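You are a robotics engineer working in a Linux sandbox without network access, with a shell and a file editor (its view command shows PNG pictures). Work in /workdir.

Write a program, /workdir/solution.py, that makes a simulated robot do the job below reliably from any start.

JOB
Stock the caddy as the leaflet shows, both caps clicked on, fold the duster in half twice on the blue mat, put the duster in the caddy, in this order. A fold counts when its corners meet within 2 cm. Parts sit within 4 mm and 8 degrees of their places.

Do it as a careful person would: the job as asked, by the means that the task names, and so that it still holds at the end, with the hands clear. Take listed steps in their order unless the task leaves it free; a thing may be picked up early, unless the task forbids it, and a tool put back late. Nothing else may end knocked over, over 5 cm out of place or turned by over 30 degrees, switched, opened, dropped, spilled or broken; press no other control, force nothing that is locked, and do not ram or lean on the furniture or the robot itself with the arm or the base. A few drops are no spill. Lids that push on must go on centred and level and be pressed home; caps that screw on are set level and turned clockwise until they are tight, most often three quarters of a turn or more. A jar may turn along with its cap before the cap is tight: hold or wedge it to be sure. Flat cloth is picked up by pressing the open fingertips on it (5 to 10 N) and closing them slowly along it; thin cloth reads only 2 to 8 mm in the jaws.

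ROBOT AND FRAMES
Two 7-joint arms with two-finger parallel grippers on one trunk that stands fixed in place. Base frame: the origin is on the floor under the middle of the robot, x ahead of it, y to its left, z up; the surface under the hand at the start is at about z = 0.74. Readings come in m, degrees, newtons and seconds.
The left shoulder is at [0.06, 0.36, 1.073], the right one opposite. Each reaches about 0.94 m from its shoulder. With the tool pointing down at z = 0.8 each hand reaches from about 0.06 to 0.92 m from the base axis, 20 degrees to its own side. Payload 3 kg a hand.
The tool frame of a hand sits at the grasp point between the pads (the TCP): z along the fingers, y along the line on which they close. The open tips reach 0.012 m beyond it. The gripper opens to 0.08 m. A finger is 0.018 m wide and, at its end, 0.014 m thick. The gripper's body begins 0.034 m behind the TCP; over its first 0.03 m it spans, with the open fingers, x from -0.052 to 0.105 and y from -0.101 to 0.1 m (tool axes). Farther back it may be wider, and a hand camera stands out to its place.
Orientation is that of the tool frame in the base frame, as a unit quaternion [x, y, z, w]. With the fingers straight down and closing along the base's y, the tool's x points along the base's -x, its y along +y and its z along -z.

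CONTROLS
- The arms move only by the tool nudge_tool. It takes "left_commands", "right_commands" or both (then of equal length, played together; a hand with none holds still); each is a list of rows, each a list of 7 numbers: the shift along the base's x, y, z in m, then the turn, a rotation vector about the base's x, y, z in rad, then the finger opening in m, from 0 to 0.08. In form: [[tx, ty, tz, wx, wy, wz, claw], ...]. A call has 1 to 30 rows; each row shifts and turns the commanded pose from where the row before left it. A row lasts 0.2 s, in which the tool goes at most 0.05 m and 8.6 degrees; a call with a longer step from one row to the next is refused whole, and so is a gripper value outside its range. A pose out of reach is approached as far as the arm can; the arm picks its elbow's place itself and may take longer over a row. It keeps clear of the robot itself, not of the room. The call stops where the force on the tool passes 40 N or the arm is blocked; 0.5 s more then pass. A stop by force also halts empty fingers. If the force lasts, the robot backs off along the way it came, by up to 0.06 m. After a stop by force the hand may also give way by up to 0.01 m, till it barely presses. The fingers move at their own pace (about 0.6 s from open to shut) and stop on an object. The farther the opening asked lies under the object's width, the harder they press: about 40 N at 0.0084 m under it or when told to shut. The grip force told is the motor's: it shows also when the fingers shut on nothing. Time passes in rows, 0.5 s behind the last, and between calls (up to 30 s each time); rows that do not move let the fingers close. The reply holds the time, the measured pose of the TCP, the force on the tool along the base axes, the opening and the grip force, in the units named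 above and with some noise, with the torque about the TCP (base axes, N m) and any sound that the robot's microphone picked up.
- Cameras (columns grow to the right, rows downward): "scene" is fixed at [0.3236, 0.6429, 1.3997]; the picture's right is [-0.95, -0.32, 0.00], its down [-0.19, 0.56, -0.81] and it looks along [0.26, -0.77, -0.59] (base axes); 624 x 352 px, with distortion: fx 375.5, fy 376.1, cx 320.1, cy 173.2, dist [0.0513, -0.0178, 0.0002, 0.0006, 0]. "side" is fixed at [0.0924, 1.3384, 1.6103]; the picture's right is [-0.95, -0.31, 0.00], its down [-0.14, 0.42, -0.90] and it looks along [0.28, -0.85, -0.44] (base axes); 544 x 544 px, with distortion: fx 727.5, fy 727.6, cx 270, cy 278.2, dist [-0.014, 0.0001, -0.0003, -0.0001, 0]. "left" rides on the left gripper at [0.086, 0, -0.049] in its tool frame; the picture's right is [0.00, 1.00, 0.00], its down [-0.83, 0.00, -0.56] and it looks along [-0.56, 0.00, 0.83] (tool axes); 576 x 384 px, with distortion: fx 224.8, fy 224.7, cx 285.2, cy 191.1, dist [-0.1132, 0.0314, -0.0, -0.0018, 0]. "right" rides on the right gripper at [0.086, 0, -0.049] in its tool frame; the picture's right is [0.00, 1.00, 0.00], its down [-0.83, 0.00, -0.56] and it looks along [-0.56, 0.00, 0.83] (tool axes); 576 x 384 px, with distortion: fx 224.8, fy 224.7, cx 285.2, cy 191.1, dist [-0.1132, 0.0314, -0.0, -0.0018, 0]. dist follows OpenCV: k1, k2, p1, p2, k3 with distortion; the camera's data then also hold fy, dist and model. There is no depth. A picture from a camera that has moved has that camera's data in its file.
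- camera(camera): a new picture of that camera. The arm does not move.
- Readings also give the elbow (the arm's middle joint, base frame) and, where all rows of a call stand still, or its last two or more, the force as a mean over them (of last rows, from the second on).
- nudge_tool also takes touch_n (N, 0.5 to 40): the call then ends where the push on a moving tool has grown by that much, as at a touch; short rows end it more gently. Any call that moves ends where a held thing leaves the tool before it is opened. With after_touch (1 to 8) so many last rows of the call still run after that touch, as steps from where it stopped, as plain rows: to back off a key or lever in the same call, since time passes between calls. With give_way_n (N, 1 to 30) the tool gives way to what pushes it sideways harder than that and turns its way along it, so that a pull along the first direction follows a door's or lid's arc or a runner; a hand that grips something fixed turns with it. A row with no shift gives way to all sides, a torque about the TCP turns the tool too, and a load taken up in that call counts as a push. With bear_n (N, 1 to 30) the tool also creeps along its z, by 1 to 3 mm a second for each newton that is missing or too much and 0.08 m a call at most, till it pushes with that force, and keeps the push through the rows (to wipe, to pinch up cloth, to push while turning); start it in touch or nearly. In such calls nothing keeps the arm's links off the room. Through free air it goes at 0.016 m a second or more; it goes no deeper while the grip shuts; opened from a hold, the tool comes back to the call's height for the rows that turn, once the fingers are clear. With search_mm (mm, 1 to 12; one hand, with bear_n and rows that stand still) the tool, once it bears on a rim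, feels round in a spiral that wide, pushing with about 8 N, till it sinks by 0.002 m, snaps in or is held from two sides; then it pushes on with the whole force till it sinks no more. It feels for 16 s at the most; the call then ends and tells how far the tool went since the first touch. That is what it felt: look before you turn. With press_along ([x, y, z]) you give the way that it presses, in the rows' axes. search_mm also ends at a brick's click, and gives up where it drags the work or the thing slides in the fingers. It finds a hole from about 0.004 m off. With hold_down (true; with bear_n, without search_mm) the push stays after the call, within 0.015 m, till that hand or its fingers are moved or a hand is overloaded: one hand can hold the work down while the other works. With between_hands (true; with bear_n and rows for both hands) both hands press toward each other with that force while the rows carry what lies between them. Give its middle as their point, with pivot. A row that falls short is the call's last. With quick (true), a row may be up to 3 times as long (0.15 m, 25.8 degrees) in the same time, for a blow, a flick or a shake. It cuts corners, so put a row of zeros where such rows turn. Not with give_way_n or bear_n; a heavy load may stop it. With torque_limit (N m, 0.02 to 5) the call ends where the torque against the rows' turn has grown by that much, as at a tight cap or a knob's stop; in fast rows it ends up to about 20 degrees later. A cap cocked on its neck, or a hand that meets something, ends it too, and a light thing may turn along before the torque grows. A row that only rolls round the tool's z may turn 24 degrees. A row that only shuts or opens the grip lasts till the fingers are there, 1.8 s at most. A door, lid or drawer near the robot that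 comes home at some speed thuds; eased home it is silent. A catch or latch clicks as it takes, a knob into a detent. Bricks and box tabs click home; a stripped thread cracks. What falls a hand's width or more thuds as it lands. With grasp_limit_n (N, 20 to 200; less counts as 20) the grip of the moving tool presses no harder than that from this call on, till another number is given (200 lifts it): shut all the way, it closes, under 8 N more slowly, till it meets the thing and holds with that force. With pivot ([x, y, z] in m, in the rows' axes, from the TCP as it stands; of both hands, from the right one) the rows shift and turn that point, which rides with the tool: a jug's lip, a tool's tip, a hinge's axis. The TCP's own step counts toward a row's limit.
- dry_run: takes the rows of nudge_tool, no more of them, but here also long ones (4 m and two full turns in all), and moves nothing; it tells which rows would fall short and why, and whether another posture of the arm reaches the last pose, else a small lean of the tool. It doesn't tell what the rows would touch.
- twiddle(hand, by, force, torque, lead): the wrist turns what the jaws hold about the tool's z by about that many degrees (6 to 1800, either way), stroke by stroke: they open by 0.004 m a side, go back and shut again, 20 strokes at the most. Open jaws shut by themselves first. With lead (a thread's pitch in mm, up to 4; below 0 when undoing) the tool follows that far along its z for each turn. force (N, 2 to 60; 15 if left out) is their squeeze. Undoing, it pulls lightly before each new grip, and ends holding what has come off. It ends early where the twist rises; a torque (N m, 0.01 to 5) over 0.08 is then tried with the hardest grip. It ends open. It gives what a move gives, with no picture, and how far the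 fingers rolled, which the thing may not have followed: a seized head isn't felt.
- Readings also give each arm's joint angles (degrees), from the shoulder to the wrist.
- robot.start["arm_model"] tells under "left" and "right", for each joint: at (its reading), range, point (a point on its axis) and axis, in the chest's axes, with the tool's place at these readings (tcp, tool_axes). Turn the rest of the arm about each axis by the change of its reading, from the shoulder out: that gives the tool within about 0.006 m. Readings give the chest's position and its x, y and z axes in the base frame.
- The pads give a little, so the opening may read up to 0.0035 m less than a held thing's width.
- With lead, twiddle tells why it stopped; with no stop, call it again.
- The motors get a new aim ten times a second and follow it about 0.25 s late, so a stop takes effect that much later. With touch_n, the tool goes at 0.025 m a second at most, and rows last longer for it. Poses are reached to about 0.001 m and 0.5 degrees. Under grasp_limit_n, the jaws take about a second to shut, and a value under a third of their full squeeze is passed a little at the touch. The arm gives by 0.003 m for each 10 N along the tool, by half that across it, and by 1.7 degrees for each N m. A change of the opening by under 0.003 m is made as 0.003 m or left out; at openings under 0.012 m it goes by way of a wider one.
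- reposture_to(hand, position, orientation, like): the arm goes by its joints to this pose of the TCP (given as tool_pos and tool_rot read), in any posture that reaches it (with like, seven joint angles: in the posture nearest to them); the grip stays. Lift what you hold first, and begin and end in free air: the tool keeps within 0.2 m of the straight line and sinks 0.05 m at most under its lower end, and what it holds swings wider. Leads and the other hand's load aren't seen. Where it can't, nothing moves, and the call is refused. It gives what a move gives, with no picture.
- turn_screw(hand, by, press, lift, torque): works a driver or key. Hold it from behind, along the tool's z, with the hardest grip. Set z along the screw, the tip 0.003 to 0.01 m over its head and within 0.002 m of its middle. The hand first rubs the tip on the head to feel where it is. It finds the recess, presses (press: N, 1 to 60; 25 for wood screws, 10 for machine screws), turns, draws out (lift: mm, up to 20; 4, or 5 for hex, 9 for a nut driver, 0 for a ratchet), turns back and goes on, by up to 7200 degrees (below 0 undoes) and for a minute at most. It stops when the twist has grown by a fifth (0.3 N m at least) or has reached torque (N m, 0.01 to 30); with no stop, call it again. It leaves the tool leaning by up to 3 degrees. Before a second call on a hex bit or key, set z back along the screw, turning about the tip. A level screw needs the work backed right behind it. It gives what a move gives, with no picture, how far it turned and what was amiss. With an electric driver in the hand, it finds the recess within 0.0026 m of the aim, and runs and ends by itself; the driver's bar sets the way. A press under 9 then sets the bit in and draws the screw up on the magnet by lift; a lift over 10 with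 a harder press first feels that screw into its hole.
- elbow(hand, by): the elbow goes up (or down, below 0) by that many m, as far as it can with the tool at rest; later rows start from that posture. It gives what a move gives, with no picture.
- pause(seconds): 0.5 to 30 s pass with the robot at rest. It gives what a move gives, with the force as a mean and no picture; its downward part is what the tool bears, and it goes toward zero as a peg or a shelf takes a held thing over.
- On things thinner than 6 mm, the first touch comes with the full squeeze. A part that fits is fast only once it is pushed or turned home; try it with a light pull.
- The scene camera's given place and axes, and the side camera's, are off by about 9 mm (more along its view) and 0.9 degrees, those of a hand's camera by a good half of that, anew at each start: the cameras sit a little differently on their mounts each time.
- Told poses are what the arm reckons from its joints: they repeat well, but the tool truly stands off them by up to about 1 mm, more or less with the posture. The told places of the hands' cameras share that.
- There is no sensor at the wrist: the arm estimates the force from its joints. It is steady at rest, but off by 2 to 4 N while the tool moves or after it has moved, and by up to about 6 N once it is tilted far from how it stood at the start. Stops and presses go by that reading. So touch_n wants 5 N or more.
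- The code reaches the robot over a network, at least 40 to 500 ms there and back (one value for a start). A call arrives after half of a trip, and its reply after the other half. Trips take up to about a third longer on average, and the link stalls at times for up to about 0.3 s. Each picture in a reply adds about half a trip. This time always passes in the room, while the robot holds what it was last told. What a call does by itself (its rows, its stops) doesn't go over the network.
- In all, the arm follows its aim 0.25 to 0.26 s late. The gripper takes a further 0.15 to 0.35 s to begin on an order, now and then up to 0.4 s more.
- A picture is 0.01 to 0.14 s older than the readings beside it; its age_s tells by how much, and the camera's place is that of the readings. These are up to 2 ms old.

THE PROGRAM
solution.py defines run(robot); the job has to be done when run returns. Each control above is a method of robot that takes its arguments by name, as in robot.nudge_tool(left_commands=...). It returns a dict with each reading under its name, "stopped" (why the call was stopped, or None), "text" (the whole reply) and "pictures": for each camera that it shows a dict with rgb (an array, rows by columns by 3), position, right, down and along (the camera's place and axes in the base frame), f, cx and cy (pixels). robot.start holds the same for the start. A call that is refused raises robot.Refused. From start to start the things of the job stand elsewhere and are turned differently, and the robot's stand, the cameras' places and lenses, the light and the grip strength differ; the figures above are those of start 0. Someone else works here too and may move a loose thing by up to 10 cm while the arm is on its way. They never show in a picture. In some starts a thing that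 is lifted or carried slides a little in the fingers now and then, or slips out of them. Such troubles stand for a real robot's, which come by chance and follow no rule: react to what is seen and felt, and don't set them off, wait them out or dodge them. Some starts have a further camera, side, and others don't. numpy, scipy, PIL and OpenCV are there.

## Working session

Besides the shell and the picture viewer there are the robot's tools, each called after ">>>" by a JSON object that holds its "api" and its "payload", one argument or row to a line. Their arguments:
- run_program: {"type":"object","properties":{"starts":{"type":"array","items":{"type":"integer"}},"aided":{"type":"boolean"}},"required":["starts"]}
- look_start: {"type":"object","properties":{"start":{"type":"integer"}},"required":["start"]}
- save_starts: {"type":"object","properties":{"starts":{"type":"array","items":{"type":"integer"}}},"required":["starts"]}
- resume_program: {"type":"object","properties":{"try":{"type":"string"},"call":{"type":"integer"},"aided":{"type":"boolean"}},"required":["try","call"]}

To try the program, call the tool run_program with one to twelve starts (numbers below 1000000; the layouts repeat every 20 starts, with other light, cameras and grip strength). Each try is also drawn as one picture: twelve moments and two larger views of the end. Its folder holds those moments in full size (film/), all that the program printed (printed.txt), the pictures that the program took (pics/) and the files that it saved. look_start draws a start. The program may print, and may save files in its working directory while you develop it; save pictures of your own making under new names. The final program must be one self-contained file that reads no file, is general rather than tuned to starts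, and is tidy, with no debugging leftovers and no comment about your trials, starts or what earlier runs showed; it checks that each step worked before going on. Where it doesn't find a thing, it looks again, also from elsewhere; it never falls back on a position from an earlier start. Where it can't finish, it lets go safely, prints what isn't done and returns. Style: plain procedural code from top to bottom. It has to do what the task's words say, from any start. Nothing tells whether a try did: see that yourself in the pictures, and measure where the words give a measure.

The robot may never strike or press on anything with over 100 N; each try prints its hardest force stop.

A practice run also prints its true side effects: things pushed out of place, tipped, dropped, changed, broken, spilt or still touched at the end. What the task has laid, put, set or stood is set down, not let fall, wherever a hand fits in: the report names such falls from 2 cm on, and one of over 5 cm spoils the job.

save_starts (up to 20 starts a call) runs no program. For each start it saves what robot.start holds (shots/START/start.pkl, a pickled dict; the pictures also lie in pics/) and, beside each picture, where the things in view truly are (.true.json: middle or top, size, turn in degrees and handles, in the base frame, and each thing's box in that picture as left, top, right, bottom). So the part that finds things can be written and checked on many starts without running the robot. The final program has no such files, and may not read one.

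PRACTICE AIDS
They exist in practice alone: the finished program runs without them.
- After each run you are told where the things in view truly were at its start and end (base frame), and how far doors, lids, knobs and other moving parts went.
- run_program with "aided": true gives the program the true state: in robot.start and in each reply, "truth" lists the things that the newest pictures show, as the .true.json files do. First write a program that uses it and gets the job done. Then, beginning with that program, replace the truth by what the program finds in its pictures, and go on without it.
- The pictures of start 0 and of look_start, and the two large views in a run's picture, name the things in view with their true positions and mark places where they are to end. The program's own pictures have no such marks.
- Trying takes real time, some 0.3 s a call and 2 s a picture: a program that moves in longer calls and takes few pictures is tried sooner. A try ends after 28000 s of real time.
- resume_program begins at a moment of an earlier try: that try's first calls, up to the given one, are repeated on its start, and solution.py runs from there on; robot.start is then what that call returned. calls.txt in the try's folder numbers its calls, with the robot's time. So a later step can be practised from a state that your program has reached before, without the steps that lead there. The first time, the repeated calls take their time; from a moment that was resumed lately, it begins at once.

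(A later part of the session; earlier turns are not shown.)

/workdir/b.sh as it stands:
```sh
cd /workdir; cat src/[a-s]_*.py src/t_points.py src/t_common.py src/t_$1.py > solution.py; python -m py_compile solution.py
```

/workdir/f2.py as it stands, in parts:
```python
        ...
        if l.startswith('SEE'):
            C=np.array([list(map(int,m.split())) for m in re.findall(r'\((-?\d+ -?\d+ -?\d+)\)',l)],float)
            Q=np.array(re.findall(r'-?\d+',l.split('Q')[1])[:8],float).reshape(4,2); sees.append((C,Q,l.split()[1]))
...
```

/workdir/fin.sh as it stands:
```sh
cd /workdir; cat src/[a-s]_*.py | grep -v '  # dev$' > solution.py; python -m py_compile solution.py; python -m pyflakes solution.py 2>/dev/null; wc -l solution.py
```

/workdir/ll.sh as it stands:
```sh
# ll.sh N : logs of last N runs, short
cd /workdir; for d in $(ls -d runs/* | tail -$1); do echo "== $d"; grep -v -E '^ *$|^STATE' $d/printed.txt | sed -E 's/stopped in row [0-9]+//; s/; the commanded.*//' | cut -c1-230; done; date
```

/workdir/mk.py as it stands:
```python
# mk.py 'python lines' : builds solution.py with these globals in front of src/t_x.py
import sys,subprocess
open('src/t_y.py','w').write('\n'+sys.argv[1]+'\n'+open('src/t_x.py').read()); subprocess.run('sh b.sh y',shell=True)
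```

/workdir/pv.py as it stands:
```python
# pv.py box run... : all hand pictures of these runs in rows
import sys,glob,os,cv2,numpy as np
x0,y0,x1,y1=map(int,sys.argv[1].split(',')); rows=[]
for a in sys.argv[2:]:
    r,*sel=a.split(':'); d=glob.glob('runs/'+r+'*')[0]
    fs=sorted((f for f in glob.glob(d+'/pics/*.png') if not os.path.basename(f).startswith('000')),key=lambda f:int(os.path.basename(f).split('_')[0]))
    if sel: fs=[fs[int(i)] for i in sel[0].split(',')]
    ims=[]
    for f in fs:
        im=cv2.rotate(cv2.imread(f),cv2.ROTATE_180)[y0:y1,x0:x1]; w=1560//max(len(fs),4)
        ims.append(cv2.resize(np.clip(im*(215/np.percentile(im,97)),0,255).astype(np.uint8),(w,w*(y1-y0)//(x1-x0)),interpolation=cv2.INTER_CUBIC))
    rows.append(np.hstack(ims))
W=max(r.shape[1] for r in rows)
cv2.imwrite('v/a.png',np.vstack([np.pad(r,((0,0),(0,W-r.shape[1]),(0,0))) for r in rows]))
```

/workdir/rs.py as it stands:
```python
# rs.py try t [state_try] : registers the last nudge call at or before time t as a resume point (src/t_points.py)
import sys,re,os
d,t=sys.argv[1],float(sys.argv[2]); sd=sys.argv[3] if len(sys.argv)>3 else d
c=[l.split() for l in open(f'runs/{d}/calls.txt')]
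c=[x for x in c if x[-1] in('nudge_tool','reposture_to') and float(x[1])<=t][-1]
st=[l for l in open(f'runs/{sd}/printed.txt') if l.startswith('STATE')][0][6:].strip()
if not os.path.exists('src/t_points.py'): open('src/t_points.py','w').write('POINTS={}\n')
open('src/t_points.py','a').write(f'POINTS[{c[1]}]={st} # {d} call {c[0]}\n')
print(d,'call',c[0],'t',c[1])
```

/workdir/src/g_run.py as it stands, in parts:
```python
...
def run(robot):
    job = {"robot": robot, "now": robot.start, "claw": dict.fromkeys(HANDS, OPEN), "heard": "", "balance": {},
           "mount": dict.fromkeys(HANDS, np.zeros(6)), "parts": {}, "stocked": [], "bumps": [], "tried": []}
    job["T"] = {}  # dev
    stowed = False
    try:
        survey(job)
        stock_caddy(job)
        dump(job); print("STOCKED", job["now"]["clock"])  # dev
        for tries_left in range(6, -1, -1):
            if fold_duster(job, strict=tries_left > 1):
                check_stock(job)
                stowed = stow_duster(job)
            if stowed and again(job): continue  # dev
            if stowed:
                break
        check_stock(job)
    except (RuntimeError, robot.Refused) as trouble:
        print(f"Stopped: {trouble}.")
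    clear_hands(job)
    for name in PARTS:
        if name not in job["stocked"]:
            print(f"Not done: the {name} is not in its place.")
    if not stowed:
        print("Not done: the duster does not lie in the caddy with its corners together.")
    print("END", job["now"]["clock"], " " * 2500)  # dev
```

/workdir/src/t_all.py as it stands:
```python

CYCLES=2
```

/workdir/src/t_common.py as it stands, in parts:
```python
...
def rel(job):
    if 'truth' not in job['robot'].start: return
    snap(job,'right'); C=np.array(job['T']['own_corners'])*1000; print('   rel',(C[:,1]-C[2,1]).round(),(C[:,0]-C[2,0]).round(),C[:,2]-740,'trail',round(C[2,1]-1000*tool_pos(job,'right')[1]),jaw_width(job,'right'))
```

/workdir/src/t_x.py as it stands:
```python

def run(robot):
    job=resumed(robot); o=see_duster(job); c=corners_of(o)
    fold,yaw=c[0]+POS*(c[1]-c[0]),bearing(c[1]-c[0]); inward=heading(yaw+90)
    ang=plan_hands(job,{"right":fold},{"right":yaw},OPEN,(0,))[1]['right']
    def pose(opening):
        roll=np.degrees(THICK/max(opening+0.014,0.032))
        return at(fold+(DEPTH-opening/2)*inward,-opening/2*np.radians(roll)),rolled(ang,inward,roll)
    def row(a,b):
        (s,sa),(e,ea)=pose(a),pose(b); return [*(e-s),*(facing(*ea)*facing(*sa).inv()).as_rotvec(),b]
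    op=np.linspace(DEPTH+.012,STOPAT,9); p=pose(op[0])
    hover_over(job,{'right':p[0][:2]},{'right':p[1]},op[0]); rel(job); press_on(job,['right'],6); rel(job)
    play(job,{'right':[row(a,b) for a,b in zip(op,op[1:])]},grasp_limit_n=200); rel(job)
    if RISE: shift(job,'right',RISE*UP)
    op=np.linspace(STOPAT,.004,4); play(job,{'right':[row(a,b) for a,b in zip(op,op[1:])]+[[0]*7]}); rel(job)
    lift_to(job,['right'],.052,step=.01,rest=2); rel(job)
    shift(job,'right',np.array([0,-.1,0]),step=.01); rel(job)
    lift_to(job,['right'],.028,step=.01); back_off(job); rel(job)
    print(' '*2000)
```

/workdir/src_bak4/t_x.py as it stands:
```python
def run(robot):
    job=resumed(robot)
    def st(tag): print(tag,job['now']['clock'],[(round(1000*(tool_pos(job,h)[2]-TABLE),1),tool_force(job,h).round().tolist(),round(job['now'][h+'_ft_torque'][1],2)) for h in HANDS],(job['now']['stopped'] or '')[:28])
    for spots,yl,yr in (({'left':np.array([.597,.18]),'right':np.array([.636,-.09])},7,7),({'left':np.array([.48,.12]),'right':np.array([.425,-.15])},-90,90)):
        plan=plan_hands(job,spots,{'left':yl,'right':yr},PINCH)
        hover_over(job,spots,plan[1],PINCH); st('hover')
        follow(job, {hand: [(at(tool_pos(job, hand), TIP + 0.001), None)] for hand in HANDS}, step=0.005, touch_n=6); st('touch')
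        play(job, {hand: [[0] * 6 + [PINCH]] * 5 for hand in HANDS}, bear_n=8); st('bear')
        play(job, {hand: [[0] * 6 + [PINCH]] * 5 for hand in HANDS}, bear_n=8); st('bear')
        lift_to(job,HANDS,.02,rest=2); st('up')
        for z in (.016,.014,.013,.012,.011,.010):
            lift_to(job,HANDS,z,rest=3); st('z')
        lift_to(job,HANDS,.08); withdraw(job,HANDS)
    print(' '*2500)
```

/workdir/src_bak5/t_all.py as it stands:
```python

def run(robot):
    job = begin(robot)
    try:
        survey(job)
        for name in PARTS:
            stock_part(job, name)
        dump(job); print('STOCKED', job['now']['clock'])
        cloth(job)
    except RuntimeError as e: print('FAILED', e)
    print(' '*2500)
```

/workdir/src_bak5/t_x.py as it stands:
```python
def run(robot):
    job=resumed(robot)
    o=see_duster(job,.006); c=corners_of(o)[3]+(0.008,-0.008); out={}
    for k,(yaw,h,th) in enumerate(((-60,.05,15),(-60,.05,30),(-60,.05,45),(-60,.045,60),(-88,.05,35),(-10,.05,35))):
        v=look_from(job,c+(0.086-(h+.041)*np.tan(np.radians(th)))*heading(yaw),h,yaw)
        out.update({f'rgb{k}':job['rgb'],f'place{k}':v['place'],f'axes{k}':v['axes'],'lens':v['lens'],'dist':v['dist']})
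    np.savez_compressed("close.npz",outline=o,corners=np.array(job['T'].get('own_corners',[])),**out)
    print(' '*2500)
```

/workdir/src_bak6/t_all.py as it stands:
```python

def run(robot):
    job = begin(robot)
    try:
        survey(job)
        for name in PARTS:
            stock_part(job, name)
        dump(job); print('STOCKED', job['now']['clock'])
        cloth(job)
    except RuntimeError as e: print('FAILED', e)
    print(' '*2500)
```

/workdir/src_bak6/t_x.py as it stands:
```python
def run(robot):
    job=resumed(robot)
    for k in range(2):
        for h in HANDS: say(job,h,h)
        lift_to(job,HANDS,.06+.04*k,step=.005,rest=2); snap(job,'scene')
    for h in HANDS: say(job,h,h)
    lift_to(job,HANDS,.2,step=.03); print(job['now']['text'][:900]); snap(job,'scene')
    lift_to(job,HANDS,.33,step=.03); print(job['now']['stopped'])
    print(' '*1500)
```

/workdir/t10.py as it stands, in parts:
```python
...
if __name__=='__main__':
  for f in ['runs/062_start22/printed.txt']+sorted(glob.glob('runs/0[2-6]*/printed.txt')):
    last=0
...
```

```bash
cd /workdir
cat > fs.py <<'E'
# fs.py prefixes : true corner offsets (BL BR AR rel. AL) after fold 1, fold 2 and in the tray
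import sys,glob,re,numpy as np
f=lambda v:'('+' '.join(str(int(round(x))) for x in v)+')'
for pre in sys.argv[1:]:
  for d in sorted(glob.glob('runs/'+pre+'*')):
    L=open(d+'/printed.txt').read().split('\n'); out=d[5:].replace('start',''); sees=[]; took=''
    for l in L:
        if l.startswith('SEE'):
            C=np.array([list(map(int,m.split())) for m in re.findall(r'\((-?\d+ -?\d+ -?\d+)\)',l)],float)
            Q=np.array(re.findall(r'-?\d+',l.split('Q')[1])[:8],float).reshape(4,2); sees.append((C,Q,l.split()[1]))
        if l.startswith('  took'): took=[round(1000*float(x)) for x in re.findall(r"'r': ([\d.]+)",l)]
        if l.startswith('FOLD1'):
            C,Q,n=sees[-1]; C0=sees[-2][0]
            if not len(C): out+=f"\n #{n} {l}"; continue
            near=np.argsort(C0[:,0])[:2]; far=np.argsort(C0[:,0])[2:]
            BR,BL=near[np.argsort(C0[near,1])]; AR,AL=far[np.argsort(C0[far,1])]
            out+=f"\n #{n} m{1000*float(l[6:]):.0f} L{f((C[BL]-C[AL])[:2])} R{f((C[BR]-C[AR])[:2])}"
        if l.startswith(('FOLD2','TRAY','TIDY','FIXED')):
            C,Q,n=sees[-1]
            if not len(C): out+=f" #{n} {l}"; continue
            k=np.argmin(np.linalg.norm(Q-C[AL,:2],axis=1)); u=Q[k-1]-Q[k]; u/=np.linalg.norm(u); R=np.array([[*u,0],[-u[1],u[0],0],[0,0,1]])
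            D=((C[[BL,BR,AR]]-C[AL])@R.T); G=C[:,None]-C
            tag={'FOLD2':f'F2 w{took[0]}','TIDY':'S','TRAY':f'\n     T#{n} w{took[0]} m{1000*float(l.split()[1]):.0f}','FIXED':'X'}[l.split()[0]]
            out+=f" |{tag} {''.join(f(x) for x in (D if l[:4]=='TRAY' else D[1:,:2]))} {np.linalg.norm(G[...,:2],axis=2).max():.0f}/{np.linalg.norm(G,axis=2).max():.0f}"
        if l.startswith('GAP'): out+=f" est{float(l.split()[2]):.0f}"
        if l.startswith('STOWED'): out+=' OK'
        if l.startswith(('Stopped','Not done')): out+='\n '+l[:70]
    print(out)
E
python fs.py 065
```

```text
065_1
 #6 m5 L(-2 2) R(-1 10) |F2 w4 (0 12)(-1 5) 12/20 |S (-1 15)(-4 9) 15/16 est0 |
     T#10 w4 m18 (-1 -13 -2)(-2 -1 5)(-6 -12 6) 13/14 est16 OK
 #19 m4 L(-3 1) R(-1 7) |F2 w4 (-8 9)(-5 7) 12/21 |S (-8 12)(-8 12) 15/18 est0 |
     T#23 w9 m11 (0 1 2)(-3 4 2)(-9 -14 9) 19/20 est19
 #32 m5 L(-6 -5) R(-13 -7) |F2 w3 (-4 15)(9 -1) 21/21 |S (-4 16)(-1 9) 19/19 est8 |
     T#36 w9 m9 (-4 -4 1)(-1 -1 8)(-2 -18 9) 18/20 est22
 #42 m4 L(-2 -7) R(-6 1) |F2 w3 (-7 19)(-4 0) 23/24 |S (-7 20)(-7 4) 25/25 est18 |
     T#46 w4 m8 (-3 -13 -2)(-9 5 5)(-10 -14 13) 19/21 est0 OK
065_10
 #7 m6 L(-6 -6) R(-6 -3) |F2 w3 (-2 16)(7 -4) 24/24 |S (-4 16)(-3 1) 23/24 est15 |
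     T#11 w4 m4 (-5 -11 0)(2 -3 7)(3 -17 6) 17/18 est20
 #20 m5 L(-2 0) R(-2 5) |F2 w3 (-1 22)(9 -28) 51/57 |S (-1 26)(-8 21) 26/26 est0 |
     T#24 w10 m14 (-3 0 5)(5 12 13)(-3 -6 12) 19/19 est0 OK
065_12
 Stopped: the duster was not found.
 Not done: the duster does not lie in the caddy with its corners togeth
065_16
 #7 m4 L(2 -11) R(-6 -1) |F2 w4 (-5 14)(0 -1) 20/20 |S (-5 14)(-6 1) 19/19 est14 |
     T#11 w5 m16 (-1 -3 2)(-5 13 0)(-6 -1 4) 16/16 est16 OK
 #17 m7 L(-5 4) R(-5 8) |F2 w3 (-8 13)(-4 6) 15/20 |S (-8 15)(-6 7) 17/18 est8 |
     T#21 w9 m15 (-5 -12 1)(-10 -2 11)(-12 -12 5) 17/18 est0 OK
065_17
 #6 m4 L(-3 -6) R(-5 -4) |F2 w3 (0 13)(7 -5) 19/25 |S (-2 15)(-2 2) 21/21 est14 |
     T#10 w3 m19 (-1 -5 2)(2 5 4)(2 -22 6) 27/27 est29
 #16 m9 L(-10 -14) R(-2 -5)
 #29 m9 L(4 -12) R(3 -4)
 #34 m3 L(-3 3) R(-2 11) |F2 w4 (0 11)(3 2) 11/19 |S (0 15)(-3 8) 15/15 est0 |
     T#38 w6 m18 (-2 1 3)(1 13 2)(-1 2 12) 13/15 est0 OK
065_18
 #7 m6 L(3 -1) R(-5 3) |F2 w5 (1 1)(5 -2) 6/21 |S (-1 3)(-1 0) 3/14 est4 |
     T#11 w3 m8 (1 -1 6)(8 -13 18)(2 -21 9) 21/24 est23
 #18 m3 L(-2 5) R(-9 9) |F2 w3 (-4 10)(0 2) 11/18 |S (-4 14)(-6 6) 15/17 est7 |
     T#22 w5 m6 (-1 1 2)(-3 12 10)(-5 0 9) 12/16 est12 OK
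065_22
 #5 m4 L(-3 -4) R(5 -1) |F2 w4 (3 -5)(-3 -21) 21/22 |S (1 -3)(-9 -19) 21/22 est19 |
     T#9 w9 m10 (-1 -2 0)(5 -15 1)(-3 -31 -2) 31/31 est28
 #16 m6 L(-22 -7) R(-3 -1) |F2 w3 (-15 -6)(-12 -24) 27/32 |S (-16 -3)(-17 -21) 27/28 est15 |
     T#20 w8 m17 (-23 -6 5)(-23 -21 6)(-28 -45 10) 53/54 est43
 #33 m7 L(0 5) R(8 8) |F2 w4 (5 -4)(4 -8) 11/24 |S (-6 -3)(-9 -5) 13/16 est0 |
     T#37 w9 m11 (2 1 3)(-2 -18 -7)(-5 -30 -1) 32/32 est33
 #46 m5 L(-16 16) R(7 8) |F2 w5 (-9 8)(-15 -4) 20/35 |S (-17 8)(-19 6) 20/24 est0 |
     T#50 w9 m12 (-13 13 -2)(-10 -4 4)(-18 -20 7) 34/35 est34
 #57 m5 L(-3 4) R(0 16) |F2 w3 (2 -4)(1 -18) 22/35 |S (-2 0)(-11 -7) 15/23 est0 |
     T#61 w7 m14 (-3 3 4)(-1 -16 9)(-13 -35 16) 39/41 est48
 #68 m4 L(-5 -7) R(3 0) |F2 w3 (0 7)(37 -108) 121/121 |S (-5 11)(45 -114) 135/135 est0 |
     T#72 w4 m8 (-3 -18 -3)(-4 -4 4)(-9 -36 5) 37/37 est34
 #79 m6 L(-4 1) R(5 4) |F2 w5 (-4 -4)(-1 -8) 10/20 |S (-5 -4)(-8 -6) 10/15 est0 |
     T#83 w8 m9 (-1 2 5)(-1 -16 5)(-9 -30 5) 33/33 est32
 Not done: the duster does not lie in the caddy with its corners togeth
065_27
 #6 m5 L(0 -2) R(-2 0) |F2 w4 (1 -12)(16 -54) 57/60 |S (-5 22)(-8 14) 23/23 est9 |
     T#10 w10 m16 (-2 -2 2)(-2 9 10)(-6 -10 3) 19/20 est16 OK
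 #16 m18 L(-3 0) R(-2 8) OK
065_4
 #16 m3 L(-1 7) R(-3 8) |F2 w7 (-3 7)(1 3) 8/16 |S (-5 8)(-6 6) 9/15 est5 |
     T#20 w3 m8 (0 1 2)(3 -5 2)(2 -13 13) 14/19 est19
 #27 m4 L(16 -5) R(3 2) |F2 w3 (5 18)(21 -6) 28/31 |S (0 20)(7 -9) 30/31 |S (0 20)(4 -9) 29/29 est0 |
     T#32 w4 m15 (4 -2 1)(-5 4 1)(-3 -24 0) 27/27 est32
 #40 m6 L(-3 -15) R(23 -6) |F2 w4 (20 5)(-5 -11) 31/35 |S (20 9)(-11 -4) 33/36 est0 |
     T#44 w4 m18 (-4 -18 2)(14 -15 17)(-13 -28 18) 31/36 est15 OK
065_5
 #9 m4 L(10 -2) R(0 2) |F2 w3 (17 15)(-4 -1) 26/31 |S (22 17)(-8 3) 33/34 est25 |S (22 18)(-11 3) 36/37 est26
 #25 m4 L(-17 5) R(-11 4) |F2 w4 (-2 28)(5 15) 28/34 |S (-7 29)(-3 19) 30/33 est0 |
     T#29 w8 m18 (-18 3 0)(-4 8 21)(-5 -3 10) 18/25 est33
 Stopped: the duster does not lie flat.
 Not done: the duster does not lie in the caddy with its corners togeth
065_6
 #14 m4 L(-1 4) R(-3 5) |F2 w4 (-3 17)(3 -3) 21/30 |S (-3 17)(-2 8) 17/18 est12 |
     T#18 w4 m13 (-3 -6 2)(-4 10 7)(-3 1 14) 16/17 est12 OK
 #24 m6 L(2 1) R(3 14) |F2 w4 (7 17)(2 15) 18/23 |S (8 16)(-4 21) 21/23 est0 |
     T#28 w8 m15 (2 0 2)(10 8 12)(0 -5 13) 16/17 est12 OK
065_8
 #11 m5 L(1 -2) R(0 11) |F2 w4 (0 6)(1 1) 9/17 |S (2 5)(-3 5) 9/11 est0 |
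     T#15 w9 m11 (-1 -2 3)(-2 9 0)(-5 5 11) 11/13 est8 OK
 #29 m8 L(26 5) R(-18 -5) OK
```

```bash
cd /workdir && grep -v -E '^ *$|^STATE' runs/065_start12/printed.txt | sed -n '/^STOCKED/,$p' | cut -c1-170; grep -n -A3 '^FOLD1' runs/065_start22/printed.txt | cut -c1-200 | head -8; grep -n -A3 '^FOLD1' runs/065_start6/printed.txt | cut -c1-200 | head -4; grep -h ' rel' runs/065_start22/printed.txt; ls runs/065_start12/film
```

```text
STOCKED 235.9
SEE 1 246.3 0.16 0.821 (546 -63 1) (614 -98 1) (587 -127 1) (601 38 1) Q [[555 -134] [644 -92] [581 83] [536 -9]] [ 98. 186. 103. 126.] [76, 76, 39]
  spread? [ 25.  20. -26.   9.] [30. 16. 41.  4.] 0.16
 pairs [0.15, 0.13, 0.12] 0.12 False
 grip {'left': ([0.58, 0.014], [-69.0, 20.0, 0.0]), 'right': ([0.61, -0.064], [111.0, 20.0, 0.0])}
  took 278.1 7 {'l': 0.0026, 'r': 0.0021} [9, 6]
  stretched 0.14 [0.0026, 0.0021]
Stopped: the duster was not found.
Not done: the duster does not lie in the caddy with its corners together.
END 324.4                                                                                                                                                                 
80:FOLD1 0.004
81-  took 393.6 13 {'r': 0.0038} [5]
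82-NOTE 398.3 {'right hand out of reach, approached as far as the arm can': 'row 12 (row 12: the arm is stretched; short by 0.005 m and 1.0 degrees)'}
83-NOTE 400.6 {'right hand out of reach, approached as far as the arm can': 'row 2 (row 2: the arm is stretched; short by 0.015 m and 0.0 degrees)'}
--
132:FOLD1 0.0062
133-  took 823.0 13 {'r': 0.0034} [5]
134-NOTE 827.6 {'right hand out of reach, approached as far as the arm can': 'row 13 (row 13: the arm is stretched; short by 0.02 m and 2.0 degrees)'}
122:FOLD1 0.004
123-  took 831.4 13 {'r': 0.0041} [7]
124-NOTE 839.4 {'right hand out of reach, approached as far as the arm can': 'row 3 (row 3: the arm is stretched; short by 0.014 m and 0.0 degrees)'}
125-SEE 15 842.9 0.26 0.77 (545 150 30) (542 153 1) (541 155 3) (539 170 8) Q [[540 18] [674 26] [678 167] [541 169]] [135. 141. 137. 150.] [4, 6, 2, 20, 17, 15]
   rel [ 14. -17.   0.  10.] [ -3. -10.   0.  -6.] [ 6.  9. 10.  6.] trail 105 0.0087
   rel [25. 20.  0. 32.] [-1.  2.  0. 22.] [5. 6. 7. 1.] trail 85 0.0084
   rel [-24.  -3.   0. -16.] [-6. -1.  0. -5.] [9. 1. 2. 2.] trail 118 0.0087
   rel [-24. -14.   0. -13.] [-4. 14.  0. -1.] [14.  3.  1.  6.] trail 117 0.0087
   rel [32. 16.  0. 27.] [ 9. 11.  0. 12.] [ 3.  9. 15.  1.] trail 84 0.0072
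   rel [ -6. -19.   0. -38.] [ 3. -2.  0. -5.] [ 5.  2. 10. 10.] trail 100 0.0038
   rel [-28.  -2.   0. -15.] [-4.  2.  0.  0.] [4. 1. 6. 6.] trail 118 0.0084
00_0s.png
01_24s.png
02_48s.png
03_71s.png
04_88s.png
05_109s.png
06_132s.png
07_157s.png
08_188s.png
09_224s.png
10_277s.png
11_325s.png
```

View /workdir/runs/065_start12/film.png

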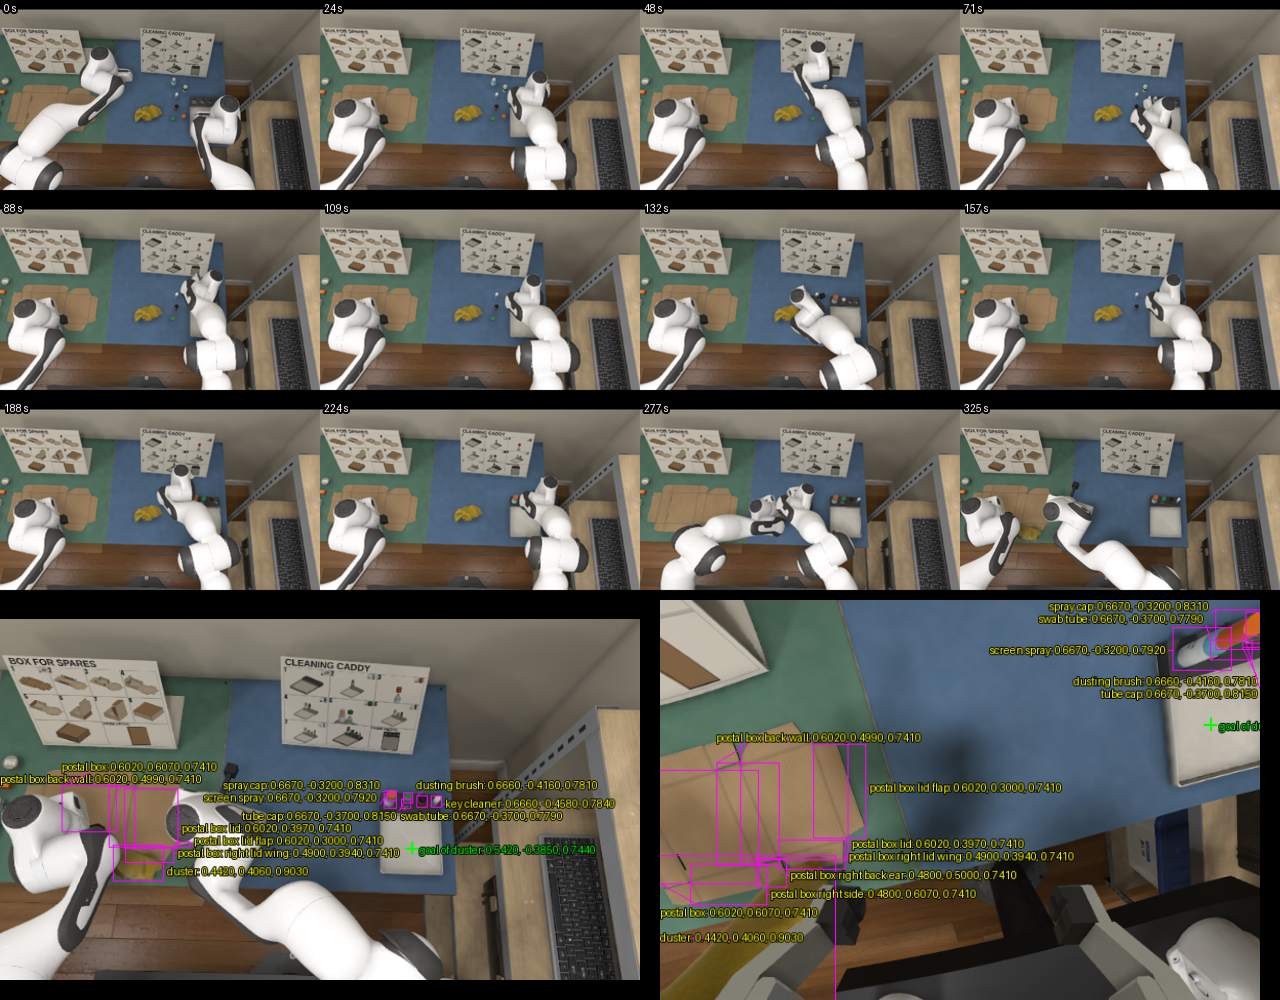

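```bash
cd /workdir
grep -n -E '^SEE|^TIDY|took' runs/065_start27/printed.txt | sed -n 11,19p | cut -c1-60; t=$(grep '^SEE 9 ' runs/065_start27/printed.txt | cut -d' ' -f3); python rs.py 065_start27 $t; python mk.py "DEPTH=.044;THICK=.0055;POS=.5;STOPAT=.018;RISE=0"
```

```text
84:  took 458.6 7 {'l': 0.0024, 'r': 0.0022} [7, 9]
85:SEE 6 484.8 0.49 0.761 (500 -218 21) (502 -218 14) (492 5
87:  took 510.1 13 {'r': 0.0041} [7]
88:SEE 7 527.0 0.24 0.776 (493 41 36) (510 -1 19) (492 53 1)
90:SEE 8 550.7 0.28 0.763 (485 77 1) (483 69 1) (491 55 1) (
91:TIDY 0.012
99:SEE 9 575.8 0.28 0.763 (485 77 1) (483 69 1) (491 55 1) (
100:  took 595.6 13 {'r': 0.0099} [6]
102:SEE 10 620.4 0.26 0.772 (476 -397 15) (470 -415 8) (477 
065_start27 call 237 t 575.8
```

>>> {"api": "resume_program", "payload": {
  "try": "065_start27",
  "call": 237,
  "aided": true
}}

```text
start 27: the program ran to its end; ended at 609 s after 21 calls; force stops 0; side effects: none; picture: runs/066_start27/film.png
truly, at the start (base frame, m): screen spray middle [0.763, -0.359, 0.788], turned -55.0 degrees; swab tube middle [0.66, -0.232, 0.775], turned 79.0 degrees; dusting brush middle [0.809, -0.509, 0.777], turned 51.0 degrees; key cleaner middle [0.811, -0.426, 0.78], turned -109.0 degrees; spray cap middle [0.602, -0.262, 0.753], turned -36.0 degrees; tube cap middle [0.724, -0.271, 0.748], turned -45.0 degrees; duster middle [0.55, -0.064, 0.759], its own corners [[0.517, -0.094, 0.741], [0.597, -0.125, 0.741], [0.531, -0.134, 0.785], [0.576, 0.036, 0.741]], 18% lying open; blue mat top [0.747, -0.258, 0.74], turned -90.0 degrees; caddy top [0.542, -0.486, 0.744], turned -90.0 degrees; caddy middle [0.574, -0.486, 0.752], turned -90.0 degrees; postal box lid flap middle [0.602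, 0.2, 0.741], turned to 0.0 degrees (shut 90.0, open 0.0); keyboard middle [0.29, -0.808, 1.044], turned -180.0 degrees; postal box lid middle [0.602, 0.297, 0.741], turned to 0.0 degrees (shut 90.0, open 0.0); postal box right lid wing middle [0.49, 0.294, 0.741], turned to 0.0 degrees (shut 90.0, open 0.0)
truly, at the end (base frame, m): screen spray middle [0.667, -0.419, 0.792], turned -61.0 degrees; swab tube middle [0.667, -0.47, 0.779], turned 72.0 degrees; dusting brush middle [0.667, -0.515, 0.781], turned 71.0 degrees; key cleaner middle [0.666, -0.558, 0.784], turned 147.0 degrees; spray cap middle [0.667, -0.419, 0.831], turned -43.0 degrees; tube cap middle [0.667, -0.47, 0.815], turned -41.0 degrees; duster middle [0.555, -0.094, 0.745], its own corners [[0.488, -0.02, 0.741], [0.486, -0.027, 0.742], [0.491, -0.038, 0.741], [0.488, -0.04, 0.742]], 26% lying open; blue mat top [0.747, -0.258, 0.74], turned -90.0 degrees; caddy top [0.542, -0.485, 0.744], turned -90.0 degrees; postal box right back ear middle [0.48, 0.4, 0.741], turned to 0.0 degrees (shut 90.0, open 0.0); postal box right lid wing middle [0.49, 0.294, 0.741], turned to 0.0 degrees (shut 90.0, open 0.0); postal box right side middle [0.48, 0.507, 0.741], turned to 0.0 degrees (shut 90.0, open 0.0); postal box back wall middle [0.602, 0.399, 0.741], turned to -0.0 degrees (shut 90.0, open 0.0); postal box lid middle [0.602, 0.297, 0.741], turned to 0.0 degrees (shut 90.0, open 0.0); postal box lid flap middle [0.602, 0.2, 0.741], turned to 0.0 degrees (shut 90.0, open 0.0); postal box middle [0.602, 0.507, 0.741], turned -180.0 degrees
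truly, parts that move: postal box lid flap turns from 90 (shut) to 0 (open) degrees: 0 at the start, 0 to 0 on the way, 0 at the end; postal box lid turns from 90 (shut) to 0 (open) degrees: 0 at the start, 0 to 0 on the way, 0 at the end; postal box right lid wing turns from 90 (shut) to 0 (open) degrees: 0 at the start, 0 to 0 on the way, 0 at the end; postal box right back ear turns from 90 (shut) to 0 (open) degrees: 0 at the start, 0 to 0 on the way, 0 at the end; postal box right side turns from 90 (shut) to 0 (open) degrees: 0 at the start, 0 to 0 on the way, 0 at the end; postal box back wall turns from 90 (shut) to 0 (open) degrees: -0 at the start, -0 to -0 on the way, -0 at the end; postal box right front ear turns from 90 (shut) to 0 (open) degrees: -0 at the start, -0 to -0 on the way, -0 at the end; postal box left lid wing turns from 90 (shut) to 0 (open) degrees: 0 at the start, 0 to 0 on the way, 0 at the end
  0. -1.] [-6. -8.  0. -3.] [1. 1. 1. 2.] trail 108 0.0556
   rel [22. 14.  0. -1.] [-6. -8.  0. -3.] [1. 1. 1. 2.] trail 108 0.0557
   rel [19. 11.  0. -1.] [-5. -7.  0. -3.] [1. 2. 1. 2.] trail 94 0.0176
   rel [19. 12.  0. -1.] [-7. -8.  0. -3.] [1. 1. 1. 2.] trail 89 0.0104
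   rel [18. 11.  0. -2.] [-4. -6.  0. -2.] [1. 2. 1. 2.] trail 86 0.0101
   rel [17. 11.  0. -2.] [-3. -5.  0. -3.] [1. 2. 1. 2.] trail 89 0.0101
   rel [18. 11.  0. -2.] [-3. -5.  0. -3.] [1. 2. 1. 2.] trail 102 0.0241
```

```bash
cd /workdir && sh ll.sh 1 | head -3; python pv.py 90,0,490,300 066:-7,-6,-5,-4 066:-3,-2,-1
```

```text
== runs/066_start27
SEE 1 577.4 0.28 0.763 (485 77 1) (483 69 1) (491 55 1) (488 54 2) Q [[494 -71] [627 -68] [627 78] [477 74]] [133. 146. 150. 145.] [8, 22, 16, 23, 15, 3]
   rel [22. 14.  0. -1.] [-6. -8.  0. -3.] [1. 1. 1. 2.] trail 108 0.0556
```

View /workdir/v/a.png

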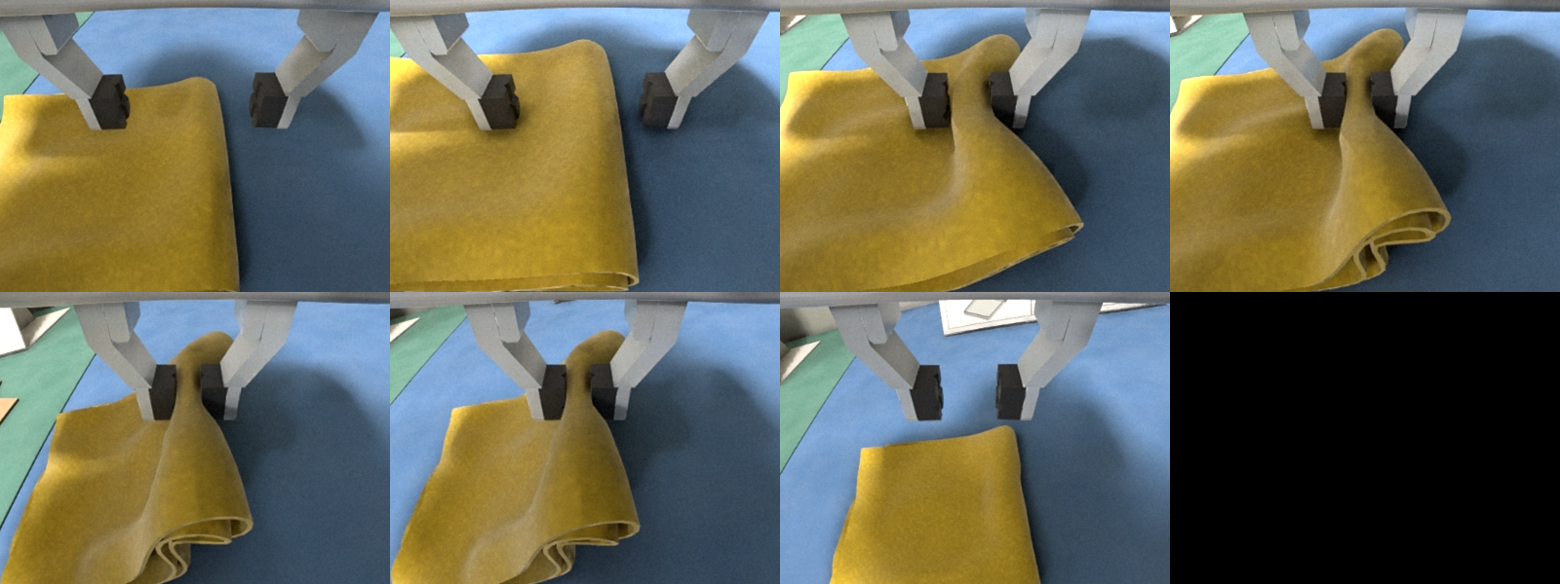

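```bash
cd /workdir && ls && wc -l src/*.py && cat fin.sh b.sh mk.py ed.py
```

```text
__pycache__
b.sh
cm.py
cv.py
dev.py
ds.py
dt.py
ed.py
f1.py
f2.py
fin.sh
fs.py
l.sh
ll.sh
mk.py
mont.py
pics
pm.py
prof.py
pt.py
pv.py
rs.py
runs
shots
sm.py
solution.py
src
src_bak1
src_bak2
src_bak3
src_bak4
src_bak5
src_bak6
start0
t1.py
t10.py
t2.py
t3.py
t4.py
t5.py
t6.py
t7.py
t8.py
t9.py
v
  138 src/a_motion.py
  182 src/b_vision.py
  278 src/c_things.py
  422 src/d_stock.py
  461 src/e_cloth.py
  191 src/f_fold.py
   40 src/g_run.py
    2 src/t_all.py
    8 src/t_cloth.py
   80 src/t_common.py
   12 src/t_elbow.py
    9 src/t_fold.py
   10 src/t_points.py
   10 src/t_stock.py
   19 src/t_x.py
   21 src/t_y.py
 1883 total
cd /workdir; cat src/[a-s]_*.py | grep -v '  # dev$' > solution.py; python -m py_compile solution.py; python -m pyflakes solution.py 2>/dev/null; wc -l solution.py
cd /workdir; cat src/[a-s]_*.py src/t_points.py src/t_common.py src/t_$1.py > solution.py; python -m py_compile solution.py
# mk.py 'python lines' : builds solution.py with these globals in front of src/t_x.py
import sys,subprocess
open('src/t_y.py','w').write('\n'+sys.argv[1]+'\n'+open('src/t_x.py').read()); subprocess.run('sh b.sh y',shell=True)
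def sub(f,a,b):
    f='/workdir/src/'+{'a':'a_motion','b':'b_vision','c':'c_things','d':'d_stock','e':'e_cloth','f':'f_fold','g':'g_run','t':'t_common'}.get(f,f)+'.py'
    s=open(f).read(); assert s.count(a)==1,(f,a,s.count(a)); open(f,'w').write(s.replace(a,b))
def fun(f,name,new):
    """replace top-level function `name` by new text"""
    import re
    f='/workdir/src/'+{'a':'a_motion','b':'b_vision','c':'c_things','d':'d_stock','e':'e_cloth','f':'f_fold','g':'g_run','t':'t_common'}.get(f,f)+'.py'
    s=open(f).read(); a=s.index('def '+name+'(' if s.startswith('def '+name+'(') else '\ndef '+name+'(')+1
    m=re.search(r'\n+(?=[^\s])',s[a:]); b=a+m.start() if m else len(s)
    new=new.strip('\n')
    s=s[:a]+new+(s[b:] or '\n') if new else s[:a]+s[b:].lstrip('\n')
    open(f,'w').write(s)
```

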